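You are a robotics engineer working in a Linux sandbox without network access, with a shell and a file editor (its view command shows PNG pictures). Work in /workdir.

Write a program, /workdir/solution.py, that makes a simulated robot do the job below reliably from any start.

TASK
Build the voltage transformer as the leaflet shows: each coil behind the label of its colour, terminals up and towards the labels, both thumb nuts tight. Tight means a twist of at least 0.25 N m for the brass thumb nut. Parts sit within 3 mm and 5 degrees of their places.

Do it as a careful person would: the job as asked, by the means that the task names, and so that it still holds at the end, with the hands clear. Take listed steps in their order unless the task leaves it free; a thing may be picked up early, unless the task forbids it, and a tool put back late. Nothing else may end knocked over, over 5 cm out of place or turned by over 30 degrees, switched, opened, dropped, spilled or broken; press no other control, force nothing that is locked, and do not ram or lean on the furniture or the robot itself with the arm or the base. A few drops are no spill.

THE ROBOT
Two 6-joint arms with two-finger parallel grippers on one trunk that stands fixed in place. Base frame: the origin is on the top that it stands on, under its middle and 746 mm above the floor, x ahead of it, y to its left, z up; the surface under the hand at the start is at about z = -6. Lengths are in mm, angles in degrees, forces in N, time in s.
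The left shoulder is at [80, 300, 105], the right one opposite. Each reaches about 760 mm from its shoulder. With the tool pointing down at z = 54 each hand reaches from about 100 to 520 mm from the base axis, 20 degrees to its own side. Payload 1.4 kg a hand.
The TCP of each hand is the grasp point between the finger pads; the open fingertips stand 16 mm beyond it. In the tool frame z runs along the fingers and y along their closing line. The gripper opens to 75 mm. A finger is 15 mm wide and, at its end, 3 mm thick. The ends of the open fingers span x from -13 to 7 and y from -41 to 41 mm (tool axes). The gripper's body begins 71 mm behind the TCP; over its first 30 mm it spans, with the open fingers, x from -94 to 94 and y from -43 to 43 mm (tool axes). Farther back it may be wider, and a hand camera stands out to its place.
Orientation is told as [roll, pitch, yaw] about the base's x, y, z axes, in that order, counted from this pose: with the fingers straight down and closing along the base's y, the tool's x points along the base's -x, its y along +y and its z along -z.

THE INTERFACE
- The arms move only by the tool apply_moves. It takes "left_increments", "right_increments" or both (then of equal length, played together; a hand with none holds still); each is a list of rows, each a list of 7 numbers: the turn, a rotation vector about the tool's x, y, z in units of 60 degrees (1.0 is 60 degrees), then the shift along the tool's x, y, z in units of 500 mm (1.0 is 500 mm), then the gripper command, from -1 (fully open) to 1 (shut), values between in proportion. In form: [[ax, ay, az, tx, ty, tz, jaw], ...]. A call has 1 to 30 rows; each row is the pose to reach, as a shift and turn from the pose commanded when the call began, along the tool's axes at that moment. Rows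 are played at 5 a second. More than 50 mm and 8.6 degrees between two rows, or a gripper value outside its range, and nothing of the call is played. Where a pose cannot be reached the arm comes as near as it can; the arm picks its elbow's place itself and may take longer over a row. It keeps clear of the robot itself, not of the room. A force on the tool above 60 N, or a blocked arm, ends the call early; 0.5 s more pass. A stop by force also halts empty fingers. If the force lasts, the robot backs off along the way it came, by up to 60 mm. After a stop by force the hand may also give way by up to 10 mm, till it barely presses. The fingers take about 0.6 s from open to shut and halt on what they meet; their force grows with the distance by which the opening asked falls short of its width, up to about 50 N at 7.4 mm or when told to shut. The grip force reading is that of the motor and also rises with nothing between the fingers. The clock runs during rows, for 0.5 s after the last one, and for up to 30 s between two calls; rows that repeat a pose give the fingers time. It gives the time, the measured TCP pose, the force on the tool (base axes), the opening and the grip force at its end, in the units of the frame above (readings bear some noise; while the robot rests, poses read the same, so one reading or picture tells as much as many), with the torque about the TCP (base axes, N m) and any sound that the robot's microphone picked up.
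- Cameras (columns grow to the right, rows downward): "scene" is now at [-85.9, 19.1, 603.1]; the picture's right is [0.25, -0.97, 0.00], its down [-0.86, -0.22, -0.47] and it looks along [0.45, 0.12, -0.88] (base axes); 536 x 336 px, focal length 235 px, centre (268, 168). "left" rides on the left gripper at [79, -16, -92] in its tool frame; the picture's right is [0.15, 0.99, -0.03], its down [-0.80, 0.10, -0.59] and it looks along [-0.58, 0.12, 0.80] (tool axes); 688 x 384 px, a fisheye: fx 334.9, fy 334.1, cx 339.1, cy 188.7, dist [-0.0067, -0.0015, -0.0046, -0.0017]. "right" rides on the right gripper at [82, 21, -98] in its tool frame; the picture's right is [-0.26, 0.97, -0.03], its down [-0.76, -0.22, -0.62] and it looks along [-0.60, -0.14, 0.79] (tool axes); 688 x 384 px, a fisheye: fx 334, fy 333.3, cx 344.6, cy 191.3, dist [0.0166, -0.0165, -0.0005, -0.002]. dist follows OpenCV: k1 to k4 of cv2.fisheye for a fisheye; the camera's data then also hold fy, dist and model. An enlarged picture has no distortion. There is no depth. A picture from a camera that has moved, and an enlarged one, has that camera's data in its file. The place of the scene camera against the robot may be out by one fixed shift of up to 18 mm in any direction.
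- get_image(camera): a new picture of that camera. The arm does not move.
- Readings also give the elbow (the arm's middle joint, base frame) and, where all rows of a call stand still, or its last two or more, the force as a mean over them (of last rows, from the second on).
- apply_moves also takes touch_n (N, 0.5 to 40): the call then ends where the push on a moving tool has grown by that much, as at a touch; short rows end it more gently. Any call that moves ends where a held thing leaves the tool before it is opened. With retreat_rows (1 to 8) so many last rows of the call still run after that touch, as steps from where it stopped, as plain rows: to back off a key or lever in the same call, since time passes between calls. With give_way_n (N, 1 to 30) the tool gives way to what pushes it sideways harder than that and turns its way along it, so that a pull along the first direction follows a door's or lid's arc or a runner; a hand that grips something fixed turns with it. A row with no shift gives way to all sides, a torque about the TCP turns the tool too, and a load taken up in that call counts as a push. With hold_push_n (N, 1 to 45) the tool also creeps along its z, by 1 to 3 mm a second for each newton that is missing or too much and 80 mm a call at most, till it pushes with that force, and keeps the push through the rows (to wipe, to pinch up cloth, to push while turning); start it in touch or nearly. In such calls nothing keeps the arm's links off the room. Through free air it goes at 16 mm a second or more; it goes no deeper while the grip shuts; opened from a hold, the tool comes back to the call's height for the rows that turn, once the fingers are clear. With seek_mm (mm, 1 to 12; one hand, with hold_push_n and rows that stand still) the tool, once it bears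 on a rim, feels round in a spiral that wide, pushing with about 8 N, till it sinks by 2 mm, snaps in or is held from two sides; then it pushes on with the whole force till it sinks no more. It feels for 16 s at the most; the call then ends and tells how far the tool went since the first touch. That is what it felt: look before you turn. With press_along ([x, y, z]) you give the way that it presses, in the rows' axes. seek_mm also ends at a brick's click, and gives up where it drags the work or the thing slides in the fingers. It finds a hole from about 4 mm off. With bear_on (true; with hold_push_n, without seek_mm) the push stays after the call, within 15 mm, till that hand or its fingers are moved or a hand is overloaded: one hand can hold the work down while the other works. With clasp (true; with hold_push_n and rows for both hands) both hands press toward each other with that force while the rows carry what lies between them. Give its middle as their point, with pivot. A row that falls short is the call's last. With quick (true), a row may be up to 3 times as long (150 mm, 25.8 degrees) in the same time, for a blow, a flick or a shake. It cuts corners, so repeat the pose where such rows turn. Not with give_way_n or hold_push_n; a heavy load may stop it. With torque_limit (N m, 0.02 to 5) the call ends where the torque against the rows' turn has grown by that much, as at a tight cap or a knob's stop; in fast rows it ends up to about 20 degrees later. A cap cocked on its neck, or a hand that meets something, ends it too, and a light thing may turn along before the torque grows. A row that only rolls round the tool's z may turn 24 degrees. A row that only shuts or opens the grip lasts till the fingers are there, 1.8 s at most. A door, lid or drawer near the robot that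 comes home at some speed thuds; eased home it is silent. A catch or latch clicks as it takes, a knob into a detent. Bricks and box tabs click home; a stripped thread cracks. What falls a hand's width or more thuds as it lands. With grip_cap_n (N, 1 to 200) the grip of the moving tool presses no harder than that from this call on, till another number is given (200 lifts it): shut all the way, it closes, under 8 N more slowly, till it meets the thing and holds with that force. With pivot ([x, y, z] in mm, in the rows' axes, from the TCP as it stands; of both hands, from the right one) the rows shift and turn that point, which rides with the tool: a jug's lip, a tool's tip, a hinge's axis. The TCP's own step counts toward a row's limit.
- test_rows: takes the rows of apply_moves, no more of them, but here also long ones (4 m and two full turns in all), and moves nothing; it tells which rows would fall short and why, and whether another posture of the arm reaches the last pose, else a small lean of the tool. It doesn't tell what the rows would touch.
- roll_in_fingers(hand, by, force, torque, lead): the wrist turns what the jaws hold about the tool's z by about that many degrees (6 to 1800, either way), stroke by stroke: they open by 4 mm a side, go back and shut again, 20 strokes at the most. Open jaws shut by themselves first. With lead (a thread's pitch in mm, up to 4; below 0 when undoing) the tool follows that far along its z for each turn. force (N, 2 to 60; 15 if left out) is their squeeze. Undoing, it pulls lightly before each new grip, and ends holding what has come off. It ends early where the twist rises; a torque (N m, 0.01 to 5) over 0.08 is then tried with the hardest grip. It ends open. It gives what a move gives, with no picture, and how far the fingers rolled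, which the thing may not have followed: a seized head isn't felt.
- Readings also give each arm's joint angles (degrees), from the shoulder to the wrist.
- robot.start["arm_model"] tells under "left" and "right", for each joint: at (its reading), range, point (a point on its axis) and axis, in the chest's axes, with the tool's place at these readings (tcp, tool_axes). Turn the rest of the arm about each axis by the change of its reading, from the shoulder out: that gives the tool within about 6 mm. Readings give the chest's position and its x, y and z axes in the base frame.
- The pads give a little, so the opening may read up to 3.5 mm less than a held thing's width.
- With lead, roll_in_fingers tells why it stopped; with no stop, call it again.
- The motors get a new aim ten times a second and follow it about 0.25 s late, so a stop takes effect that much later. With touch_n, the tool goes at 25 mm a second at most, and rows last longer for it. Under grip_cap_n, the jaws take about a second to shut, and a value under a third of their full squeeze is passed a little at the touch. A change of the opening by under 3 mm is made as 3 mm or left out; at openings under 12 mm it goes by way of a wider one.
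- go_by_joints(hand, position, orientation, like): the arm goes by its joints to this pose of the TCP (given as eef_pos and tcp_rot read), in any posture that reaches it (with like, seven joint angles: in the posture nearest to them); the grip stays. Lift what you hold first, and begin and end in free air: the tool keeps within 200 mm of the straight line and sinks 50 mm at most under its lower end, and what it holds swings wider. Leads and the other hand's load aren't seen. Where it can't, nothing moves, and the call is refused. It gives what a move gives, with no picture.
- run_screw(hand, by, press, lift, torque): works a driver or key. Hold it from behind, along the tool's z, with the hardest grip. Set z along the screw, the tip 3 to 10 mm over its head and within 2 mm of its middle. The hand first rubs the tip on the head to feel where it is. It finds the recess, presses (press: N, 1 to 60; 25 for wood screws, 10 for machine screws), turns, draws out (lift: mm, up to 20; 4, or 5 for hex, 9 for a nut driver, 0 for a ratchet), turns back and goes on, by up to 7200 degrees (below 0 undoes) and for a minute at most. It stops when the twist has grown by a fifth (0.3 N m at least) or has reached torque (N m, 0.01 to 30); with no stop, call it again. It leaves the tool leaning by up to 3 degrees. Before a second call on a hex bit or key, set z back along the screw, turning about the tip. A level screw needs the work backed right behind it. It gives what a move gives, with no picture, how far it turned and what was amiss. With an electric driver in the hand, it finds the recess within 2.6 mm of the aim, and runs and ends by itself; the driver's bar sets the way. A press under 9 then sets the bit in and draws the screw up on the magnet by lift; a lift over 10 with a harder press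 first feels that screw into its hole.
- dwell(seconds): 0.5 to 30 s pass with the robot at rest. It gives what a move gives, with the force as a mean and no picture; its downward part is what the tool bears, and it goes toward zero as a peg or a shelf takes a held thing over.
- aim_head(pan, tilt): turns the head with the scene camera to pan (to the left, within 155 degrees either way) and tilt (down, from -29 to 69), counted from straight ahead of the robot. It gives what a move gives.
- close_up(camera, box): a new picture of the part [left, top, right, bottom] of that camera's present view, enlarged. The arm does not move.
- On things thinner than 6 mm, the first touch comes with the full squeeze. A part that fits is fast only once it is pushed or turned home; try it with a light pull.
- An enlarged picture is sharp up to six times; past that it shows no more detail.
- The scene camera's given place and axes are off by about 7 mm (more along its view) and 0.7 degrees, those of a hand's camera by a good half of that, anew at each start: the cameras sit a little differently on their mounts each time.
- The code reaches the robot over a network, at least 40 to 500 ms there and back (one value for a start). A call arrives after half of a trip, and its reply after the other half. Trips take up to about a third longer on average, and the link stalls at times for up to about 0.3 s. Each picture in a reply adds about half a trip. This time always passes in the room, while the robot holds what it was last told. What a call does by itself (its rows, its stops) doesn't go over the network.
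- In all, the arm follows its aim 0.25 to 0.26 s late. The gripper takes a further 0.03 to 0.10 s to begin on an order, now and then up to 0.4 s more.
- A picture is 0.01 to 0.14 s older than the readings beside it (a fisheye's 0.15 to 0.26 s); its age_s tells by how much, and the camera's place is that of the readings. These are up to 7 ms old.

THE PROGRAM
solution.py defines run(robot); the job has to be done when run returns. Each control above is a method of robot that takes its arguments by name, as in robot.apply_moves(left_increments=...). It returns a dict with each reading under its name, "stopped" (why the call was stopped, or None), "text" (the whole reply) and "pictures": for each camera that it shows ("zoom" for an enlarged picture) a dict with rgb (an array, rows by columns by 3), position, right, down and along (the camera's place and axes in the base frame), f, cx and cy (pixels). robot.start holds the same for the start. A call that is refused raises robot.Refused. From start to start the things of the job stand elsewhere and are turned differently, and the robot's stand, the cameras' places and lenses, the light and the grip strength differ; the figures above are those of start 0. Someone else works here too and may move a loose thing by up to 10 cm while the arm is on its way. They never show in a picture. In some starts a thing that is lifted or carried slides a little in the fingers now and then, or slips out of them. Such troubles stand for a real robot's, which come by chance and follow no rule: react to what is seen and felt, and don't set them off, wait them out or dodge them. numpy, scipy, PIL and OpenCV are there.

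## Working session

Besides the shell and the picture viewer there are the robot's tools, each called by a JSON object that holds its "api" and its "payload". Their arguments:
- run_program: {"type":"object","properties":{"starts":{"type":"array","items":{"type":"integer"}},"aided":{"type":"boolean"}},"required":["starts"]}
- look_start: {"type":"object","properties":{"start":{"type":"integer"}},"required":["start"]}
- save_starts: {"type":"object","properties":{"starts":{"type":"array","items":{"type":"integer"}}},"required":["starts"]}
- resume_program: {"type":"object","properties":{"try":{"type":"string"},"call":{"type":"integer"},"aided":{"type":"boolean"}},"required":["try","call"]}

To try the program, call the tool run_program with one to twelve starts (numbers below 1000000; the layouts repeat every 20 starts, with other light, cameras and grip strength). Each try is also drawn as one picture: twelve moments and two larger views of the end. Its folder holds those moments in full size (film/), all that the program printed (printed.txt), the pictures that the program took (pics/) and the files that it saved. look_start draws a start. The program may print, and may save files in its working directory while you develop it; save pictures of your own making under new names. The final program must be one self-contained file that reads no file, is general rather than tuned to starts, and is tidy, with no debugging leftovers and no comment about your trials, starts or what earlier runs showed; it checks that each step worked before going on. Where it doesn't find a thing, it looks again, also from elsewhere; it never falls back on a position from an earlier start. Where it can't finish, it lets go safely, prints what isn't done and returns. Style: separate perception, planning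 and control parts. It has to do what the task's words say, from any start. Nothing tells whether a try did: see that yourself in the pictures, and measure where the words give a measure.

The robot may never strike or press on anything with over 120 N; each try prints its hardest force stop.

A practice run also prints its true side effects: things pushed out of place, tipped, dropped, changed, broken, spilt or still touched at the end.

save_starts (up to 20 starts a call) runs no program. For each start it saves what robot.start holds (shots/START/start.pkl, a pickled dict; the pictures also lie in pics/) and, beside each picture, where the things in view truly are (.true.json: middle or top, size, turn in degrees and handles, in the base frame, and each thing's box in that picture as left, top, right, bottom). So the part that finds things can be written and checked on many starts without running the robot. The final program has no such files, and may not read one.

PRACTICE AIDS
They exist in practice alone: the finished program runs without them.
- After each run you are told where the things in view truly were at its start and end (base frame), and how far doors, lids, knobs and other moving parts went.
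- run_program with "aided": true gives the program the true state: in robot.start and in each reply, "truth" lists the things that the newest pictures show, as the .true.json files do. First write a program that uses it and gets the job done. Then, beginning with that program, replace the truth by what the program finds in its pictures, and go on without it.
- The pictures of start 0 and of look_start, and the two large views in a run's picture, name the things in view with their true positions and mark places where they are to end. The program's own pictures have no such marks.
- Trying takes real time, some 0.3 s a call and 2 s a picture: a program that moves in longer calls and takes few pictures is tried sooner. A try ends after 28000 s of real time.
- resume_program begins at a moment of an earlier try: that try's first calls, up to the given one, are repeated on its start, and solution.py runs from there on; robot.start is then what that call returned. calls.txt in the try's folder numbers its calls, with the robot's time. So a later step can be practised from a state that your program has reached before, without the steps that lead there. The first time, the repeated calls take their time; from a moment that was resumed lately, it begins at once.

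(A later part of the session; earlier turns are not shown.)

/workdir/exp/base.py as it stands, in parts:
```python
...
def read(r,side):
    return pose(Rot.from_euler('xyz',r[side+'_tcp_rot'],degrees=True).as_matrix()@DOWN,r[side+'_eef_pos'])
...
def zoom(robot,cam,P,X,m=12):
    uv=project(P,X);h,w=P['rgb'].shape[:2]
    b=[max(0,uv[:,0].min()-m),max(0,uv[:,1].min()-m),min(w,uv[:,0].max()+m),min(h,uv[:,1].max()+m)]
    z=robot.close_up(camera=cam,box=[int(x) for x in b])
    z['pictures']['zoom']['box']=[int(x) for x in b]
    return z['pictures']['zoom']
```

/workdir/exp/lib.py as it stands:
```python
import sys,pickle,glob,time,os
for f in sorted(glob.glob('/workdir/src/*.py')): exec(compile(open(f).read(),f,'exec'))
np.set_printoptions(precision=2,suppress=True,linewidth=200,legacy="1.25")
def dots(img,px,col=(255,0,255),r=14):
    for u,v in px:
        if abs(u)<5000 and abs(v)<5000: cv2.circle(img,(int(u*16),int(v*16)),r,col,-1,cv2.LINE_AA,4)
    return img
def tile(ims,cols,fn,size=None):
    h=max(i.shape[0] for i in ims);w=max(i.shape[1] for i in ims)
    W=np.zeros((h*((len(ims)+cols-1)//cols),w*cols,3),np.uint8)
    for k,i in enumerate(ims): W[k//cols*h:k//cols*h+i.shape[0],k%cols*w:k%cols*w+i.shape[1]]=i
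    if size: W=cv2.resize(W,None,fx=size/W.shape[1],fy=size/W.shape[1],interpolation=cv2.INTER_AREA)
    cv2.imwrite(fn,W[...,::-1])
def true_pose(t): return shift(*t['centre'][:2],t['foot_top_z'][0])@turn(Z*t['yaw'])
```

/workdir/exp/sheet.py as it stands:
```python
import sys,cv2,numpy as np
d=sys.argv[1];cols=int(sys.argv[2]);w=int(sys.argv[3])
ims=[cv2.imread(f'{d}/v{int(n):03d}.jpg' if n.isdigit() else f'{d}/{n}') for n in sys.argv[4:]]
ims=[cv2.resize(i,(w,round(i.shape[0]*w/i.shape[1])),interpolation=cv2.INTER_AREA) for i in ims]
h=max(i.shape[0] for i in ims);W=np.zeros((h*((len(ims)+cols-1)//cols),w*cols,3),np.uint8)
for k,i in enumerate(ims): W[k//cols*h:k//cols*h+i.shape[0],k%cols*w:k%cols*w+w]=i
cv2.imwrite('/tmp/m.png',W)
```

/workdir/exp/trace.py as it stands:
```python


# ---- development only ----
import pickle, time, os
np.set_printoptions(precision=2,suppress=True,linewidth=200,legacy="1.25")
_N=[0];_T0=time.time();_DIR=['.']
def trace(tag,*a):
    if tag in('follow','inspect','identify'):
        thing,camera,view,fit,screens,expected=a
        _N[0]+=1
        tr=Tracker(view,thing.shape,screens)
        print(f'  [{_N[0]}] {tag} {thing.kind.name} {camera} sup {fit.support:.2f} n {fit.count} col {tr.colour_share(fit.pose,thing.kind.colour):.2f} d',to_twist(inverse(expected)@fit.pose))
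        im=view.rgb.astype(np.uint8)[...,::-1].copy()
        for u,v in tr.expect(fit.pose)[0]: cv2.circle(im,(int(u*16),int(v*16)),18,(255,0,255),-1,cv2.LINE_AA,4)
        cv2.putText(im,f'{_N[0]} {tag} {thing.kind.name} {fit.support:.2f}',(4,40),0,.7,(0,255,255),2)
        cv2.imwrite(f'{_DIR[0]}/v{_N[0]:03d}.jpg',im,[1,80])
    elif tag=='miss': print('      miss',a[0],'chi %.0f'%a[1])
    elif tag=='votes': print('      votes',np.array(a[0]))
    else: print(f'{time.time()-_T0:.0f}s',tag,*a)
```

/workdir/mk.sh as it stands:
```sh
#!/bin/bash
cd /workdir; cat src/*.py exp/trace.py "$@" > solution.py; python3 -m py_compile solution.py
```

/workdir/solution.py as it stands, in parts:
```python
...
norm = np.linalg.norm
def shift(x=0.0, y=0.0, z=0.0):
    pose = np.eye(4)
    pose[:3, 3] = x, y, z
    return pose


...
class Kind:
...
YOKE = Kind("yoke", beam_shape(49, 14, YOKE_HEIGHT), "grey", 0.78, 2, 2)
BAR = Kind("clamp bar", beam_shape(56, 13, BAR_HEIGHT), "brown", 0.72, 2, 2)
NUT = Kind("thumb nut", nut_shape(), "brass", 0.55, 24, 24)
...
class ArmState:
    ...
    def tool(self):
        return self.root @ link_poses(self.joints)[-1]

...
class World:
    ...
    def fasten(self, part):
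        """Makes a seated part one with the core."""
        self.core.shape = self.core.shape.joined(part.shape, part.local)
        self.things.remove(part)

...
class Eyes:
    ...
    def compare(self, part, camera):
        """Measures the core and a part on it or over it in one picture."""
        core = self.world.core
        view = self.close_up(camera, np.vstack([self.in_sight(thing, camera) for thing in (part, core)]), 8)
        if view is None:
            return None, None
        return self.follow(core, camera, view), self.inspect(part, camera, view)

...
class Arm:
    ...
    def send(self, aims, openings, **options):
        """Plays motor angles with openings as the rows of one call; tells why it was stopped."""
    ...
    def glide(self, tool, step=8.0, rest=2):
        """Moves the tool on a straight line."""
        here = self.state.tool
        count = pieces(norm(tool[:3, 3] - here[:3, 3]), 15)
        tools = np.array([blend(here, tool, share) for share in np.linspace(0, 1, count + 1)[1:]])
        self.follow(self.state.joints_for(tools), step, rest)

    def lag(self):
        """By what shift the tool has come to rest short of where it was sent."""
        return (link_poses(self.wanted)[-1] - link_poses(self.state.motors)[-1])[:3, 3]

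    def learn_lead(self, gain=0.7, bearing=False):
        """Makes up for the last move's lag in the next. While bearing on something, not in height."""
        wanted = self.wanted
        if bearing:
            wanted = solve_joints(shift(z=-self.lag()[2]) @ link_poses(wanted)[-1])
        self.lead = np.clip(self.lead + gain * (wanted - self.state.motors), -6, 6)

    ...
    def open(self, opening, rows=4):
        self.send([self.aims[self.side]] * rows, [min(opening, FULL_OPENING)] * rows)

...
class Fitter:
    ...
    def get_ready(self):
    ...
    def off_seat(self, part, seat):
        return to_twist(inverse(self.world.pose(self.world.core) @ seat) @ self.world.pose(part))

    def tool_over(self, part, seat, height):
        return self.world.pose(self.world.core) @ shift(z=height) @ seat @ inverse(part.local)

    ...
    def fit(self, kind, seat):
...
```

View /tmp/m1.png

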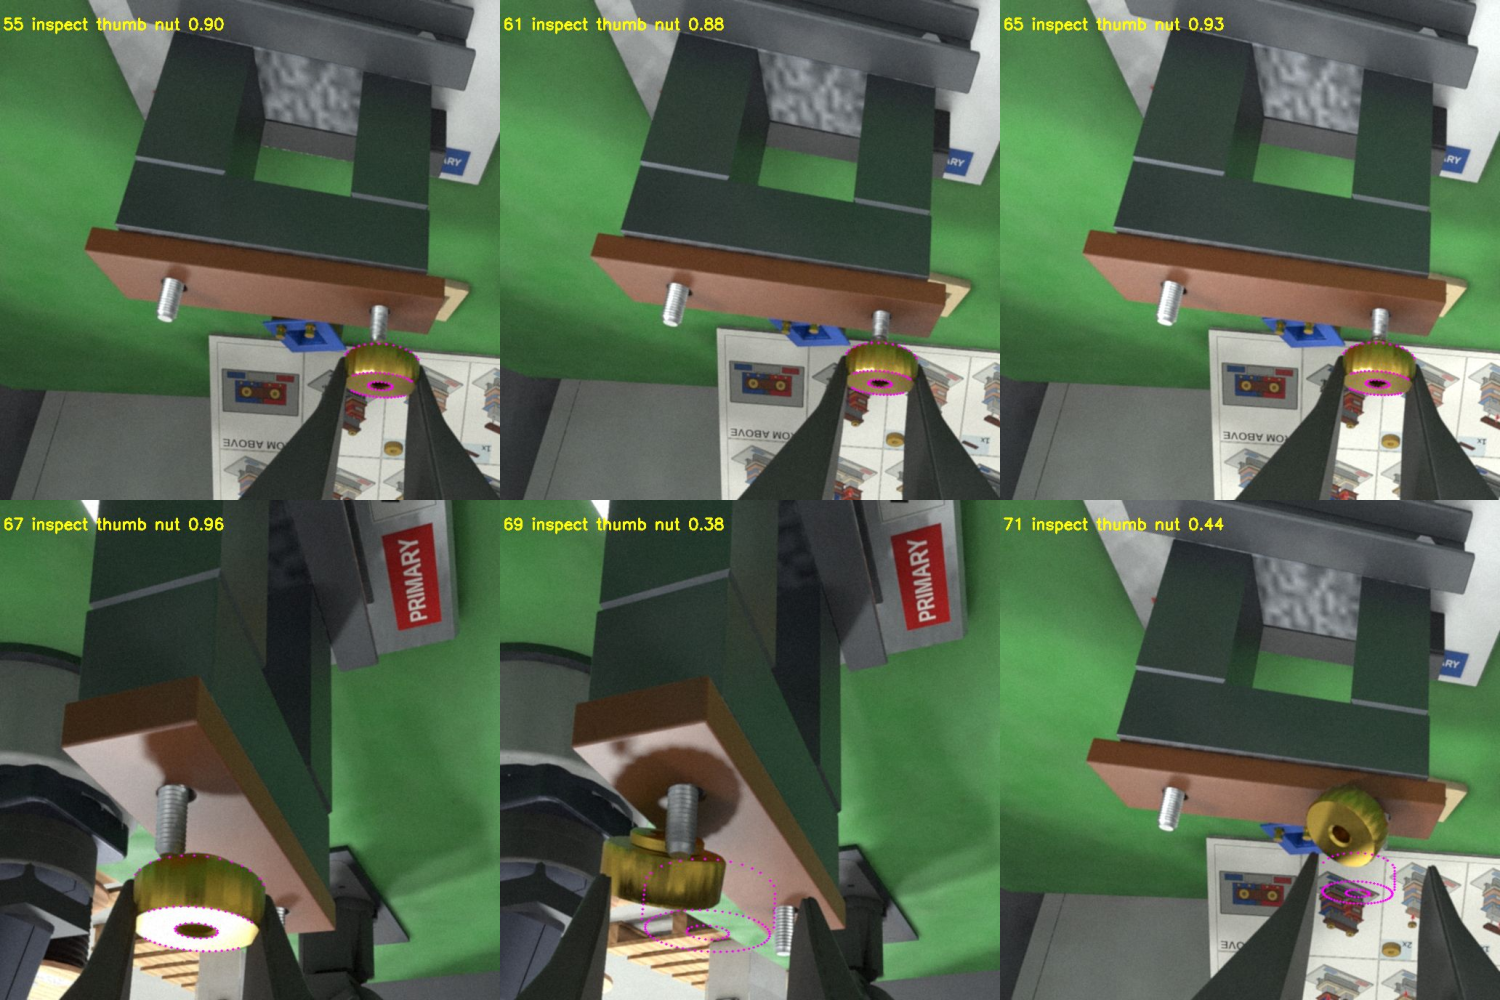

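View /workdir/runs/013_start4/film.png

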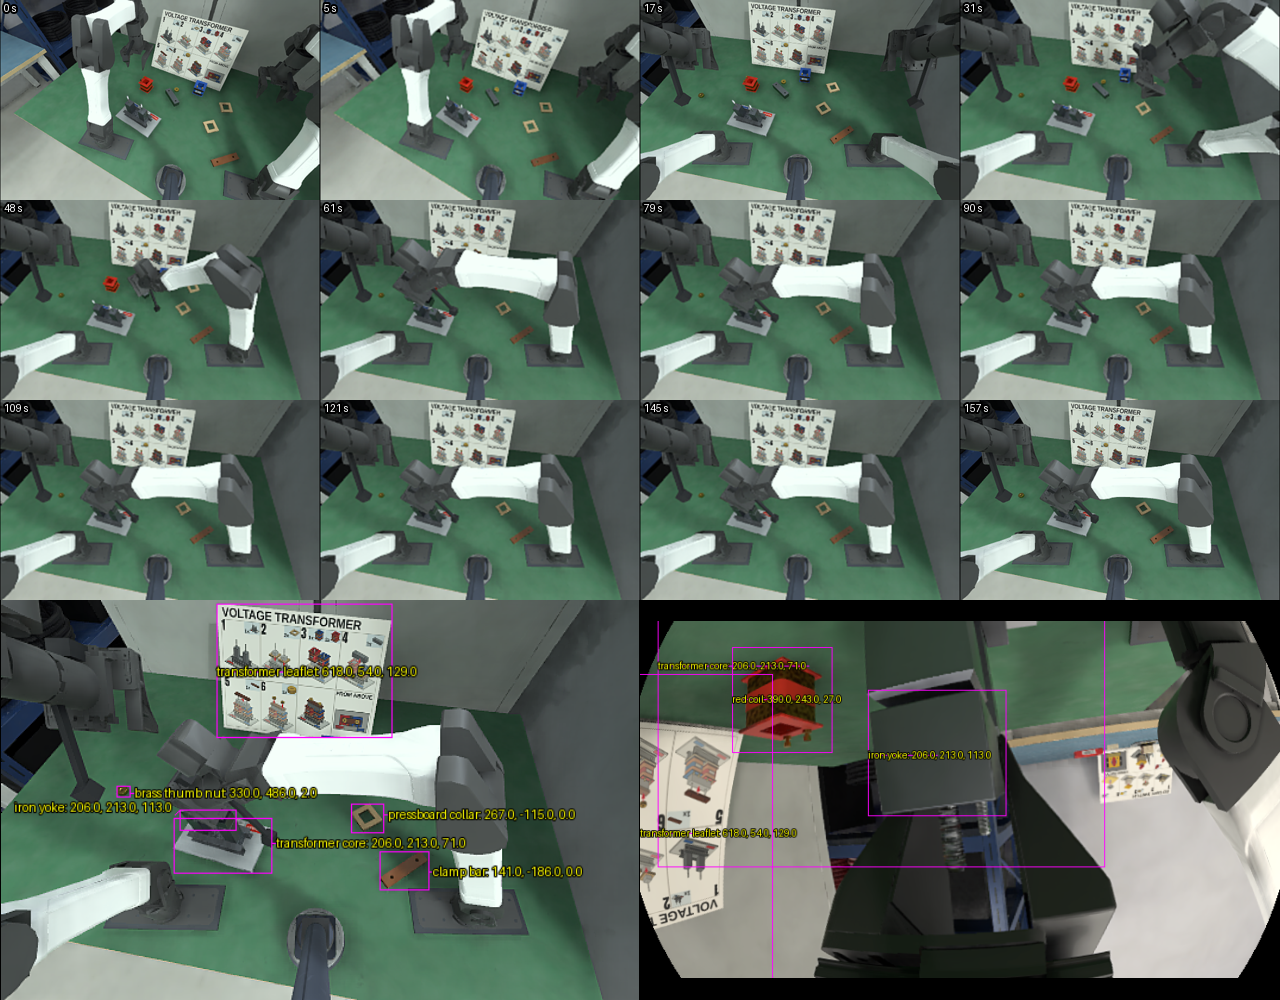

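```bash
cd /workdir && head -5 runs/013_start7/calls.txt | cut -c1-200; tail -3 runs/013_start7/calls.txt | cut -c1-200
cat >> exp/trace.py <<'EOF'

import io, base64, zlib
class _Counted:
    def __init__(s,r): s._r=r; s.start=r.start; s.Refused=r.Refused
    def __getattr__(s,n):
        f=getattr(s._r,n)
        def g(**k):
            _CALLS[0]+=1
            return f(**k)
        return g
_CALLS=[0]
def _names():
    d={k:v for k,v in globals().items() if isinstance(v,(type,Kind,Body)) and getattr(v,'__module__','')==Kind.__module__}
    d.update({k+'.shape':v.shape for k,v in list(d.items()) if isinstance(v,Kind)})
    return d
def checkpoint(f,name,*extra):
    ids={id(v):k for k,v in _names().items()}; ids[id(f.robot)]='robot'
    class P(pickle.Pickler):
        def persistent_id(s,o):
            if isinstance(o,np.ndarray) and o.ndim==3 and o.size>100000: return 'big'
            return ids.get(id(o))
    b=io.BytesIO();P(b,0+1).dump((f,*extra))
    open(f'cp_{_CALLS[0]:03d}_{name}.bin','wb').write(base64.b64encode(zlib.compress(b.getvalue())))
def restore(robot,blob):
    d=_names();d['robot']=robot;d['big']=None
    class U(pickle.Unpickler):
        def persistent_load(s,k): return d[k]
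    return U(io.BytesIO(zlib.decompress(base64.b64decode(blob)))).load()
EOF
cat > exp/t2.py <<'EOF'
def screw_on(self, part, seat, mouth):
    checkpoint(self,'nut',part,seat,mouth)
    arm=self.arms[part.place];side=arm.side;w=self.world
    def say(tag):
        r=arm.reading
        trace(tag,'lag',arm.lag(),'F',r[side+'_wrist_force'],'M',r[side+'_moment'],'w',r[side+'_grip_width'])
    def look(tag):
        s=self.eyes.compare(part,side);trace(tag,s,self.off_seat(part,seat))
    for k in range(8):
        arm.glide(self.tool_over(part,seat,mouth+2));arm.learn_lead(.6);look('hover')
        if norm(self.off_seat(part,seat)[3:5])<0.6: break
    checkpoint(self,'hover',part,seat,mouth)
    down=-arm.state.tool[2,:3]
    arm.send([arm.aims[side]]*3,[0]*3,hold_push_n=5,seek_mm=3,press_along=down.tolist())
    print(arm.reading['text']);say('sought');look('sought')
    w.fasten(part)
Fitter.screw_on=screw_on
def run(robot):
    f=Fitter(_Counted(robot));f.get_ready()
    for kind,x,z in ((YOKE,0,102),(BAR,0,128),(NUT,35,137)): f.fit(kind,shift(x,0,z))
    print('.\n'*800)
EOF
./mk.sh exp/t2.py; python3 - <<'EOF'
import runpy,pickle,os
g=runpy.run_path('/workdir/solution.py')
class R: pass
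r=R();r.start=pickle.load(open('/workdir/shots/7/start.pkl','rb'))
G=g['run'].__globals__
f=G['Fitter'](r);os.chdir('/tmp');G['checkpoint'](f,'t');b=open('/tmp/cp_000_t.bin','rb').read();print(len(b));print(G['restore'](r,b)[0].world.things[0].kind is G['LEAFLET'])
EOF
```

```text
1 0.2 s get_image
2 0.6 s close_up
3 0.9 s close_up
4 1.3 s close_up
5 1.7 s close_up
183 355.2 s apply_moves
184 357.0 s apply_moves
185 357.2 s close_up
21172
True
```

{"api": "run_program", "payload": {"starts": [7,1], "aided": true}}

```text
start 7: the program crashed; ended at 63 s after 47 calls; force stops 0; side effects: none; picture: runs/014_start7/film.png
truly, at the start (base frame, mm): transformer core middle [150.0, 91.0, 71.0], turned 85.0 degrees; pressboard collar middle [342.0, 169.0, 1.0], turned -12.0 degrees; red coil middle [299.0, 268.0, 27.0], turned 174.0 degrees; pressboard collar middle [287.0, -270.0, 1.0], turned -47.0 degrees; blue coil middle [349.0, 60.0, 27.0], turned -75.0 degrees; iron yoke middle [320.0, 360.0, 9.0], turned -4.0 degrees; clamp bar middle [337.0, -90.0, 1.0], turned -82.0 degrees; brass thumb nut middle [277.0, 441.0, 3.0], turned 110.0 degrees; brass thumb nut middle [300.0, -203.0, 3.0], turned -67.0 degrees; transformer leaflet middle [553.0, 135.0, 129.0], turned -91.0 degrees
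truly, at the end (base frame, mm): transformer core middle [150.0, 91.0, 71.0], turned 85.0 degrees; pressboard collar middle [342.0, 169.0, 1.0], turned -12.0 degrees; red coil middle [299.0, 268.0, 27.0], turned 174.0 degrees; pressboard collar middle [287.0, -270.0, 1.0], turned -47.0 degrees; blue coil middle [349.0, 60.0, 27.0], turned -75.0 degrees; iron yoke middle [312.0, 393.0, 10.0], turned -1.0 degrees; clamp bar middle [337.0, -90.0, 1.0], turned -82.0 degrees; brass thumb nut middle [277.0, 441.0, 3.0], turned 110.0 degrees; brass thumb nut middle [300.0, -203.0, 3.0], turned -67.0 degrees; transformer leaflet middle [553.0, 135.0, 129.0], turned -91.0 degrees
 ] chi 2
  [12] identify thumb nut scene sup 0.82 n 107 col 0.95 d [0. 0. 0. 0. 0. 0.]
      miss [-0.24  0.42  0.    0.   -0.    5.51] chi 1
  [13] follow collar left sup 0.97 n 192 col 0.88 d [-1.21 -0.05  0.25 -2.52 -8.17 16.82]
      miss [-1.21 -0.05  0.25 -2.52 -8.17 16.82] chi 3
  [14] follow thumb nut left sup 0.91 n 107 col 0.92 d [ 0.1   0.07  0.08 -0.79  1.6   1.72]
      miss [ 0.1   0.07  0.08 -0.79  1.6   1.72] chi 1
  [15] follow core right sup 0.84 n 491 col 0.93 d [  4.72   4.11  -1.96 -28.4    9.78 -16.44]
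      miss [  4.72   4.11  -1.96 -28.4    9.78 -16.44] chi 6
  [16] follow blue coil right sup 0.99 n 189 col 0.79 d [0.05 0.08 0.03 0.29 0.07 0.06]
      miss [0.05 0.08 0.03 0.29 0.07 0.06] chi 0
41s route yoke 0.6 6 [('left', array([321., 361.]), 24, 0.2, 0), ('left', array([151.,  90.]), 24, 0.4, 0)]
  [17] follow yoke left sup 0.95 n 142 col 0.92 d [ 0.04  0.02 -0.23  0.93  1.22 -1.53]
      miss [ 0.04  0.02 -0.23  0.93  1.22 -1.53] chi 1
  [18] follow yoke left sup 0.95 n 146 col 0.86 d [-0.05 -0.11  0.06  0.18 -0.3   0.72]
      miss [-0.05 -0.11  0.06  0.18 -0.3   0.72] chi 1
49s width 27.8 57.3
53s stopped time_s: 62.8
left_eef_pos: [309.4, 364.4, 65.1]
left_tcp_rot: [1.3, -26.0, -3.3]
left_wrist_force: [0.2, 0.2, -0.1]
left_mean force: [0.62, -1.17, -3.18]
left_moment: [0.03, 0.0, 0.02]
left_grip_width: 0.0
left_finger_force: 41.0
left_joint angles: [-16.1, -15.8, 0.0, 133.0, 37.8, 82.9, -17.5]
left_
Traceback (most recent call last):
  File "solution.py", line 1791, in run
    for kind,x,z in ((YOKE,0,102),(BAR,0,128),(NUT,35,137)): f.fit(kind,shift(x,0,z))
                                                             ~~~~~^^^^^^^^^^^^^^^^^^^
  File "solution.py", line 1708, in fit
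    self.pick(part, route[0])
    ~~~~~~~~~^^^^^^^^^^^^^^^^
  File "solution.py", line 1620, in pick
    arm.glide(backed_off(arm.state.tool, 40))
    ~~~~~~~~~^^^^^^^^^^^^^^^^^^^^^^^^^^^^^^^^
  File "solution.py", line 1501, in glide
    self.follow(self.state.joints_for(tools), step, rest)
    ~~~~~~~~~~~^^^^^^^^^^^^^^^^^^^^^^^^^^^^^^^^^^^^^^^^^^
  File "solution.py", line 1482, in follow
    raise Setback(stop)
<run_path>.Setback: stopped in row 8 (left hand): the held thing left the tool; the commanded pose is now the measured one

start 1: the program ran to its end; ended at 165 s after 140 calls; force stops 0; side effects: wv nut0 is still touched; picture: runs/014_start1/film.png
truly, at the start (base frame, mm): transformer core middle [180.0, -166.0, 67.0], turned 85.0 degrees; pressboard collar middle [283.0, 148.0, -4.0], turned -67.0 degrees; red coil middle [430.0, 58.0, 23.0], turned -110.0 degrees; pressboard collar middle [382.0, -49.0, -4.0], turned 175.0 degrees; blue coil middle [424.0, -181.0, 23.0], turned 110.0 degrees; iron yoke middle [91.0, -67.0, 5.0], turned 97.0 degrees; clamp bar middle [540.0, -415.0, -4.0], turned -34.0 degrees; brass thumb nut middle [413.0, 225.0, -2.0], turned -115.0 degrees; brass thumb nut middle [290.0, -372.0, -2.0], turned 41.0 degrees; transformer leaflet middle [590.0, -112.0, 124.0], turned -88.0 degrees
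truly, at the end (base frame, mm): transformer core middle [180.0, -166.0, 67.0], turned 85.0 degrees; pressboard collar middle [283.0, 148.0, -4.0], turned -67.0 degrees; red coil middle [430.0, 58.0, 23.0], turned -110.0 degrees; pressboard collar middle [382.0, -49.0, -4.0], turned 175.0 degrees; blue coil middle [424.0, -181.0, 23.0], turned 110.0 degrees; iron yoke middle [180.0, -166.0, 107.0], turned 85.0 degrees; clamp bar middle [180.0, -166.0, 124.0], turned 85.0 degrees; brass thumb nut middle [193.0, -135.0, 144.0], turned -88.0 degrees; brass thumb nut middle [290.0, -372.0, -2.0], turned 41.0 degrees; transformer leaflet middle [590.0, -112.0, 124.0], turned -88.0 degrees
t_grip_width: 36.0
right_finger_force: 0.1
right_joint angles: [-0.2, -32.2, 0.0, 96.5, 74.2, 90.2, -2.8]
right_elbow: [-60.8, -300.0, 328.1]
left joints allow a turn about the tool's z of: [180.0, -60.0]
the left tool went since the first touch: [6.0, -4.0, -4.9]
chest position: [-0.0, 0.2, 105.0]
chest axes: [[1.0, 0.0, 0.0], [0.0, 1.0, 0.0], [0.0, 0.0, 1.0]]
head pan, tilt: [-0.1, 58.0]
stopped in row 3 (left hand): it sank and bears again, or is held from two sides; the commanded pose is now the measured one
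183s sought lag [-6.13  4.06  7.61] F [1.3, -0.6, 0.9] M [0.04, 0.0, 0.03] w 23.1
  [86] follow core left sup 0.85 n 334 col 0.27 d [ 0.08 -0.06 -0.04  0.42  0.6  -0.42]
      miss [ 0.08 -0.06 -0.04  0.42  0.6  -0.42] chi 0
  [87] inspect thumb nut left sup 0.00 n 7 col 1.00 d [ 0.06  5.62 -0.01  0.24 -0.02  0.93]
184s sought (True, False) [-1.32 -4.08  1.1   9.71 -1.09  8.54]
.
.
.
.
.
.
.
.
.
.
.
.
.
.
.
.
.
.
.
.
.
.
.
.
.
.
.
.
.
.
.
.
.
.
.
.
.
.
.
.
.
.
.
.
.
.
.
.
.
.
.
.
.
.
.
.
.
.
.
.
.
.
.
.
.
.
.
.
.
.
.
.
.
.
.
.
.
.
.
.
.
.
.
.
.
.
.
.
.
.
.
.
.
.
.
.
.
.
.
.
.
.
.
.
.
.
.
.
.
.
.
.
.
.
.
.
.
.
.
.
.
.
.
.
.
.
.
.
.
.
.
.
.
.
.
.
.
.
.
.
.
.
.
.
.
.
.
.
.
.
.
.
.
.
.
.
.
.
.
.
.
.
.
.
.
.
.
.
.
.
.
.
.
.
.
.
.
.
.
.
.
.
.
.
.
.
.
.
.
.
.
.
.
.
.
.
.
.
.
.
.
.
.
.
.
.
.
.
.
.
.
.
.
.
.
.
.
.
.
.
.
.
.
.
.
.
.
.
.
.
.
.
.
.
.
.
.
.
.
.
.
.
.
.
.
.
.
.
.
.
.
.
.
.
.
.
.
.
.
.
.
.
.
.
.
.
.
.
.
.
.
.
.
.
.
.
.
.
.
.
.
.
.
.
.
.
.
.
.
.
.
.
.
.
.
.
.
.
.
.
.
.
.
.
.
.
.
.
.
.
.
.
.
.
.
.
.
.
.
.
.
.
.
.
.
.
.
.
.
.
.
.
.
.
.
.
.
.
.
.
.
.
.
.
.
.
.
.
.
.
.
.
.
.
.
.
.
.
.
.
.
.
.
.
.
.
.
.
.
.
.
.
.
.
.
.
.
.
.
.
.
.
.
.
.
.
.
.
.
.
.
.
.
.
.
.
.
.
.
.
.
.
.
.
.
.
.
.
.
.
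.
.
.
.
.
.
.
.
.
.
.
.
.
.
.
.
.
.
.
.
.
.
.
.
.
.
.
.
.
.
.
.
.
.
.
.
.
.
.
.
.
.
.
.
.
.
.
.
.
.
.
.
.
.
.
.
.
.
.
.
.
.
.
.
.
.
.
.
.
.
.
.
.
.
.
.
.
.
.
.
.
.
.
.
.
.
.
.
.
.
.
.
.
.
.
.
.
.
.
.
.
.
.
.
.
.
.
.
.
.
.
.
.
.
.
.
.
.
.
.
.
.
.
.
.
.
.
.
.
.
.
.
.
.
.
.
.
.
.
.
.
.
.
.
.
.
.
.
.
.
.
.
.
.
.
.
.
.
.
.
.
.
.
.
.
.
.
.
.
.
.
.
.
.
.
.
.
.
.
.
.
.
.
.
.
.
.
.
.
.
.
.
.
.
.
.
.
.
.
.
.
.
.
.
.
.
.
.
.
.
.
.
.
.
.
.
.
.
.
.
.
.
.
.
.
.
.
.
.
.
.
.
.
.
.
.
.
.
.
.
.
.
.
.
.
.
.
.
.
.
.
.
.
.
.
.
.
.
.
.
.
.
.
.
.
.
.
.
.
.
.
.
.
.
.
.
.
.
.
.
.
.
.
.
.
.
.
.
.
.
.
.
.
.
.
.
.
.
.
.
.
.
.
.
.
.
.
.
.
.
.
.
.
.
.
.
.
.
.
.
.
.
.
.
.
.
.
.
.
.
.
.
.
.
.
.
.
.
.
.
.
.
.
.
.
.
.
.
.
.
.
.
.
.
.
.
.
.
.
.
.
.
.
.
.
.
.
.
.
.
.
.
.
.
.
.
.
.
.
.
.
.
.
.
.
.
.
.
.
.
```

```bash
cd /workdir && for r in 014_start7 014_start1; do echo $r; ls runs/$r | grep cp_; awk '/hover/{f=1} f' runs/$r/printed.txt | grep -v "miss\|follow core\|inspect\|^\.$" | sed 's/  */ /g; s/\[ /[/g; s/array//g' | cut -c1-390 | head -44; done
```

```text
014_start7
014_start1
cp_122_nut.bin
cp_138_hover.bin
156s hover (True, True) [0.12 0.13 -0.1 -0.95 -1.9 13.89]
158s hover (True, True) [0.12 0.14 0.14 0.33 -1.4 13.59]
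161s hover (True, True) [0.11 0.14 0.18 0.4 -1.06 13.2 ]
164s hover (True, True) [0.07 0.11 0.24 0.51 0.35 14.11]
166s hover (True, True) [-0.07 0.08 0.25 0.86 0.13 15.11]
168s hover (True, True) [-0.12 0.05 0.29 0.62 0.33 15.71]
170s hover (True, True) [-0.38 -0.29 0.27 0.76 0.78 14.65]
172s hover (True, True) [-0.4 -0.31 0.34 0.95 0.55 14.96]
183s stopped time_s: 164.9
left_eef_pos: [188.0, -132.4, 160.6]
left_tcp_rot: [-4.3, -45.8, -15.0]
left_wrist_force: [1.3, -0.6, 0.9]
left_mean force: [-0.48, -1.24, 5.92]
left_moment: [0.04, 0.0, 0.03]
left_grip_width: 23.1
left_finger_force: 46.0
left_joint angles: [83.4, 21.6, 0.0, 76.8, 56.1, 129.6, 57.2]
le
time_s: 164.9
left_eef_pos: [188.0, -132.4, 160.6]
left_tcp_rot: [-4.3, -45.8, -15.0]
left_wrist_force: [1.3, -0.6, 0.9]
left_mean force: [-0.48, -1.24, 5.92]
left_moment: [0.04, 0.0, 0.03]
left_grip_width: 23.1
left_finger_force: 46.0
left_joint angles: [83.4, 21.6, 0.0, 76.8, 56.1, 129.6, 57.2]
left_elbow: [72.9, 184.1, 351.0]
right_eef_pos: [260.3, -303.3, 279.6]
right_tcp_rot: [-2.6, -41.4, 3.5]
right_wrist_force: [-1.0, 0.1, 0.3]
right_mean force: [0.15, 0.95, -0.73]
right_moment: [0.03, 0.0, -0.04]
right_grip_width: 36.0
right_finger_force: 0.1
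right_joint angles: [-0.2, -32.2, 0.0, 96.5, 74.2, 90.2, -2.8]
right_elbow: [-60.8, -300.0, 328.1]
left joints allow a turn about the tool's z of: [180.0, -60.0]
the left tool went since the first touch: [6.0, -4.0, -4.9]
chest position: [-0.0, 0.2, 105.0]
chest axes: [[1.0, 0.0, 0.0], [0.0, 1.0, 0.0], [0.0, 0.0, 1.0]]
head pan, tilt: [-0.1, 58.0]
stopped in row 3 (left hand): it sank and bears again, or is held from two sides; the commanded pose is now the measured one
183s sought lag [-6.13 4.06 7.61] F [1.3, -0.6, 0.9] M [0.04, 0.0, 0.03] w 23.1
```

```bash
cd /workdir && python3 exp/sheet.py runs 3 620 013_start7/v047.jpg 013_start7/v048.jpg 013_start7/v049.jpg 013_start1/v072.jpg 013_start1/v073.jpg 014_start1/v087.jpg
```

```text
(no output)
```

View /tmp/m.png

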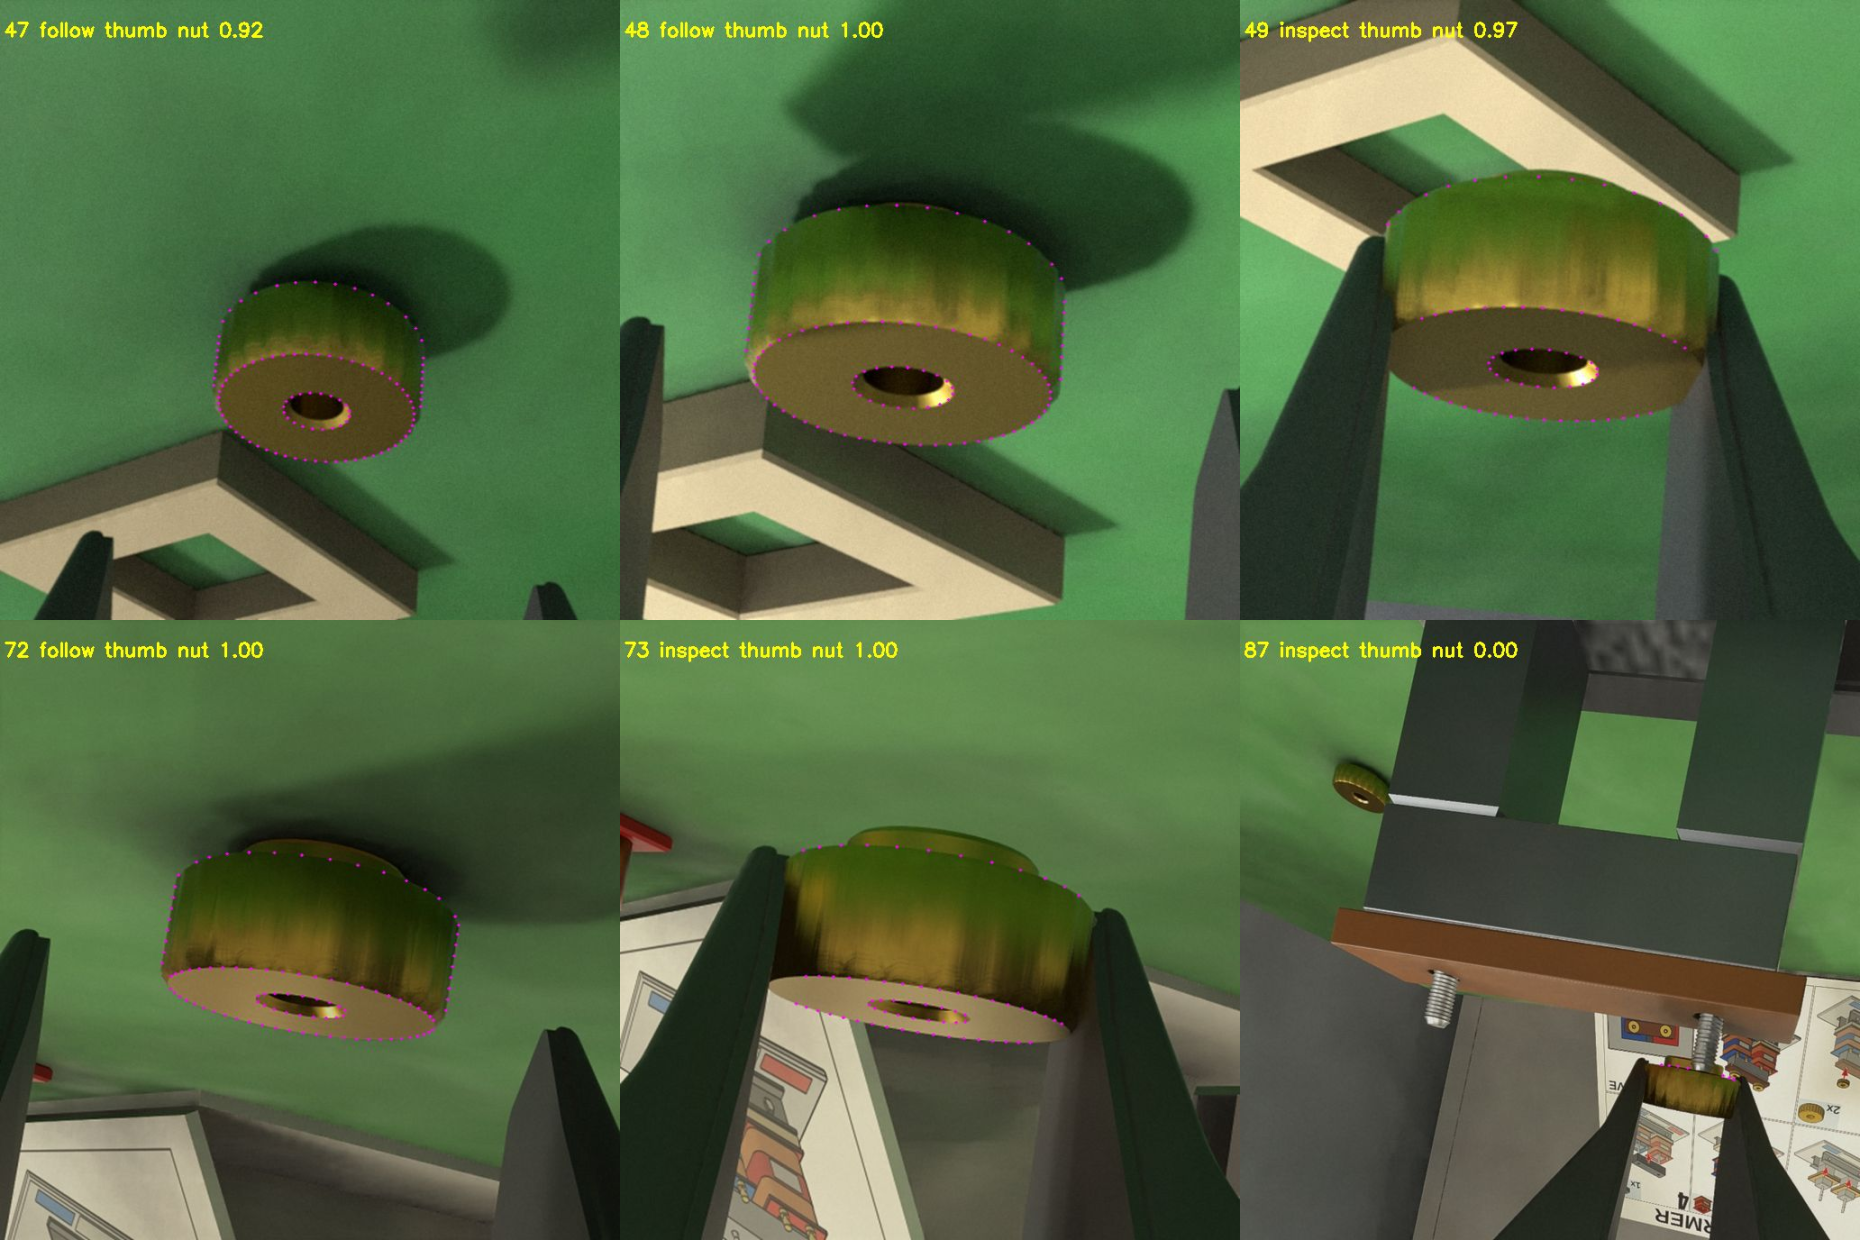

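```bash
cd /workdir && ls runs/013_start1/pics | wc -l; ls runs/013_start1/pics | tail -4; cat > exp/findpic.py <<'EOF'
import glob,cv2,json,numpy as np
def findpic(run,n):
    v=cv2.imread(f'/workdir/runs/{run}/v{n:03d}.jpg');best=(1e9,None)
    for f in glob.glob(f'/workdir/runs/{run}/pics/*zoom.png'):
        i=cv2.imread(f)
        if i.shape==v.shape: best=min(best,(np.abs(i[::4,::4].astype(int)-v[::4,::4]).mean(),f))
    p=json.load(open(best[1][:-4]+'.json'));p['rgb']=cv2.imread(best[1])[...,::-1];p['file']=best
    return p
EOF
cat > /tmp/n.py <<'EOF'
exec(open('/workdir/exp/lib.py').read());exec(open('/workdir/exp/findpic.py').read())
P=[findpic(*a) for a in (('013_start7',47),('013_start7',48),('013_start7',49),('013_start1',72),('013_start1',73))]
for p in P: print(p['file'],p['rgb'].shape,p['f'],p['cx'],p['cy'])
pickle.dump(P,open('/tmp/nuts.pkl','wb'))
a=P[3]['rgb'];b=P[1]['rgb']
cv2.imwrite('/tmp/m.png',np.vstack([cv2.resize(a[240:540,180:600],None,fx=3.5,fy=3.5,interpolation=cv2.INTER_CUBIC)[60:],cv2.resize(b[240:570,140:560],None,fx=3.5,fy=3.5,interpolation=cv2.INTER_CUBIC)[400:]])[...,::-1])
EOF
python3 /tmp/n.py
```

```text
190
230_zoom.json
230_zoom.png
234_zoom.json
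234_zoom.png
(2.7253132323778617, '/workdir/runs/013_start7/pics/121_zoom.png') (688, 688, 3) 1465.2 446.3 808.6
(2.75020281233099, '/workdir/runs/013_start7/pics/124_zoom.png') (688, 688, 3) 1949.3 475.4 643.4
(2.721718947178655, '/workdir/runs/013_start7/pics/134_zoom.png') (688, 688, 3) 1951.8 453.3 536.6
(2.1851113214350097, '/workdir/runs/013_start1/pics/144_zoom.png') (688, 688, 3) 1679.3 351.0 627.1
(2.090228952586984, '/workdir/runs/013_start1/pics/150_zoom.png') (688, 688, 3) 1837.6 372.6 536.0
```

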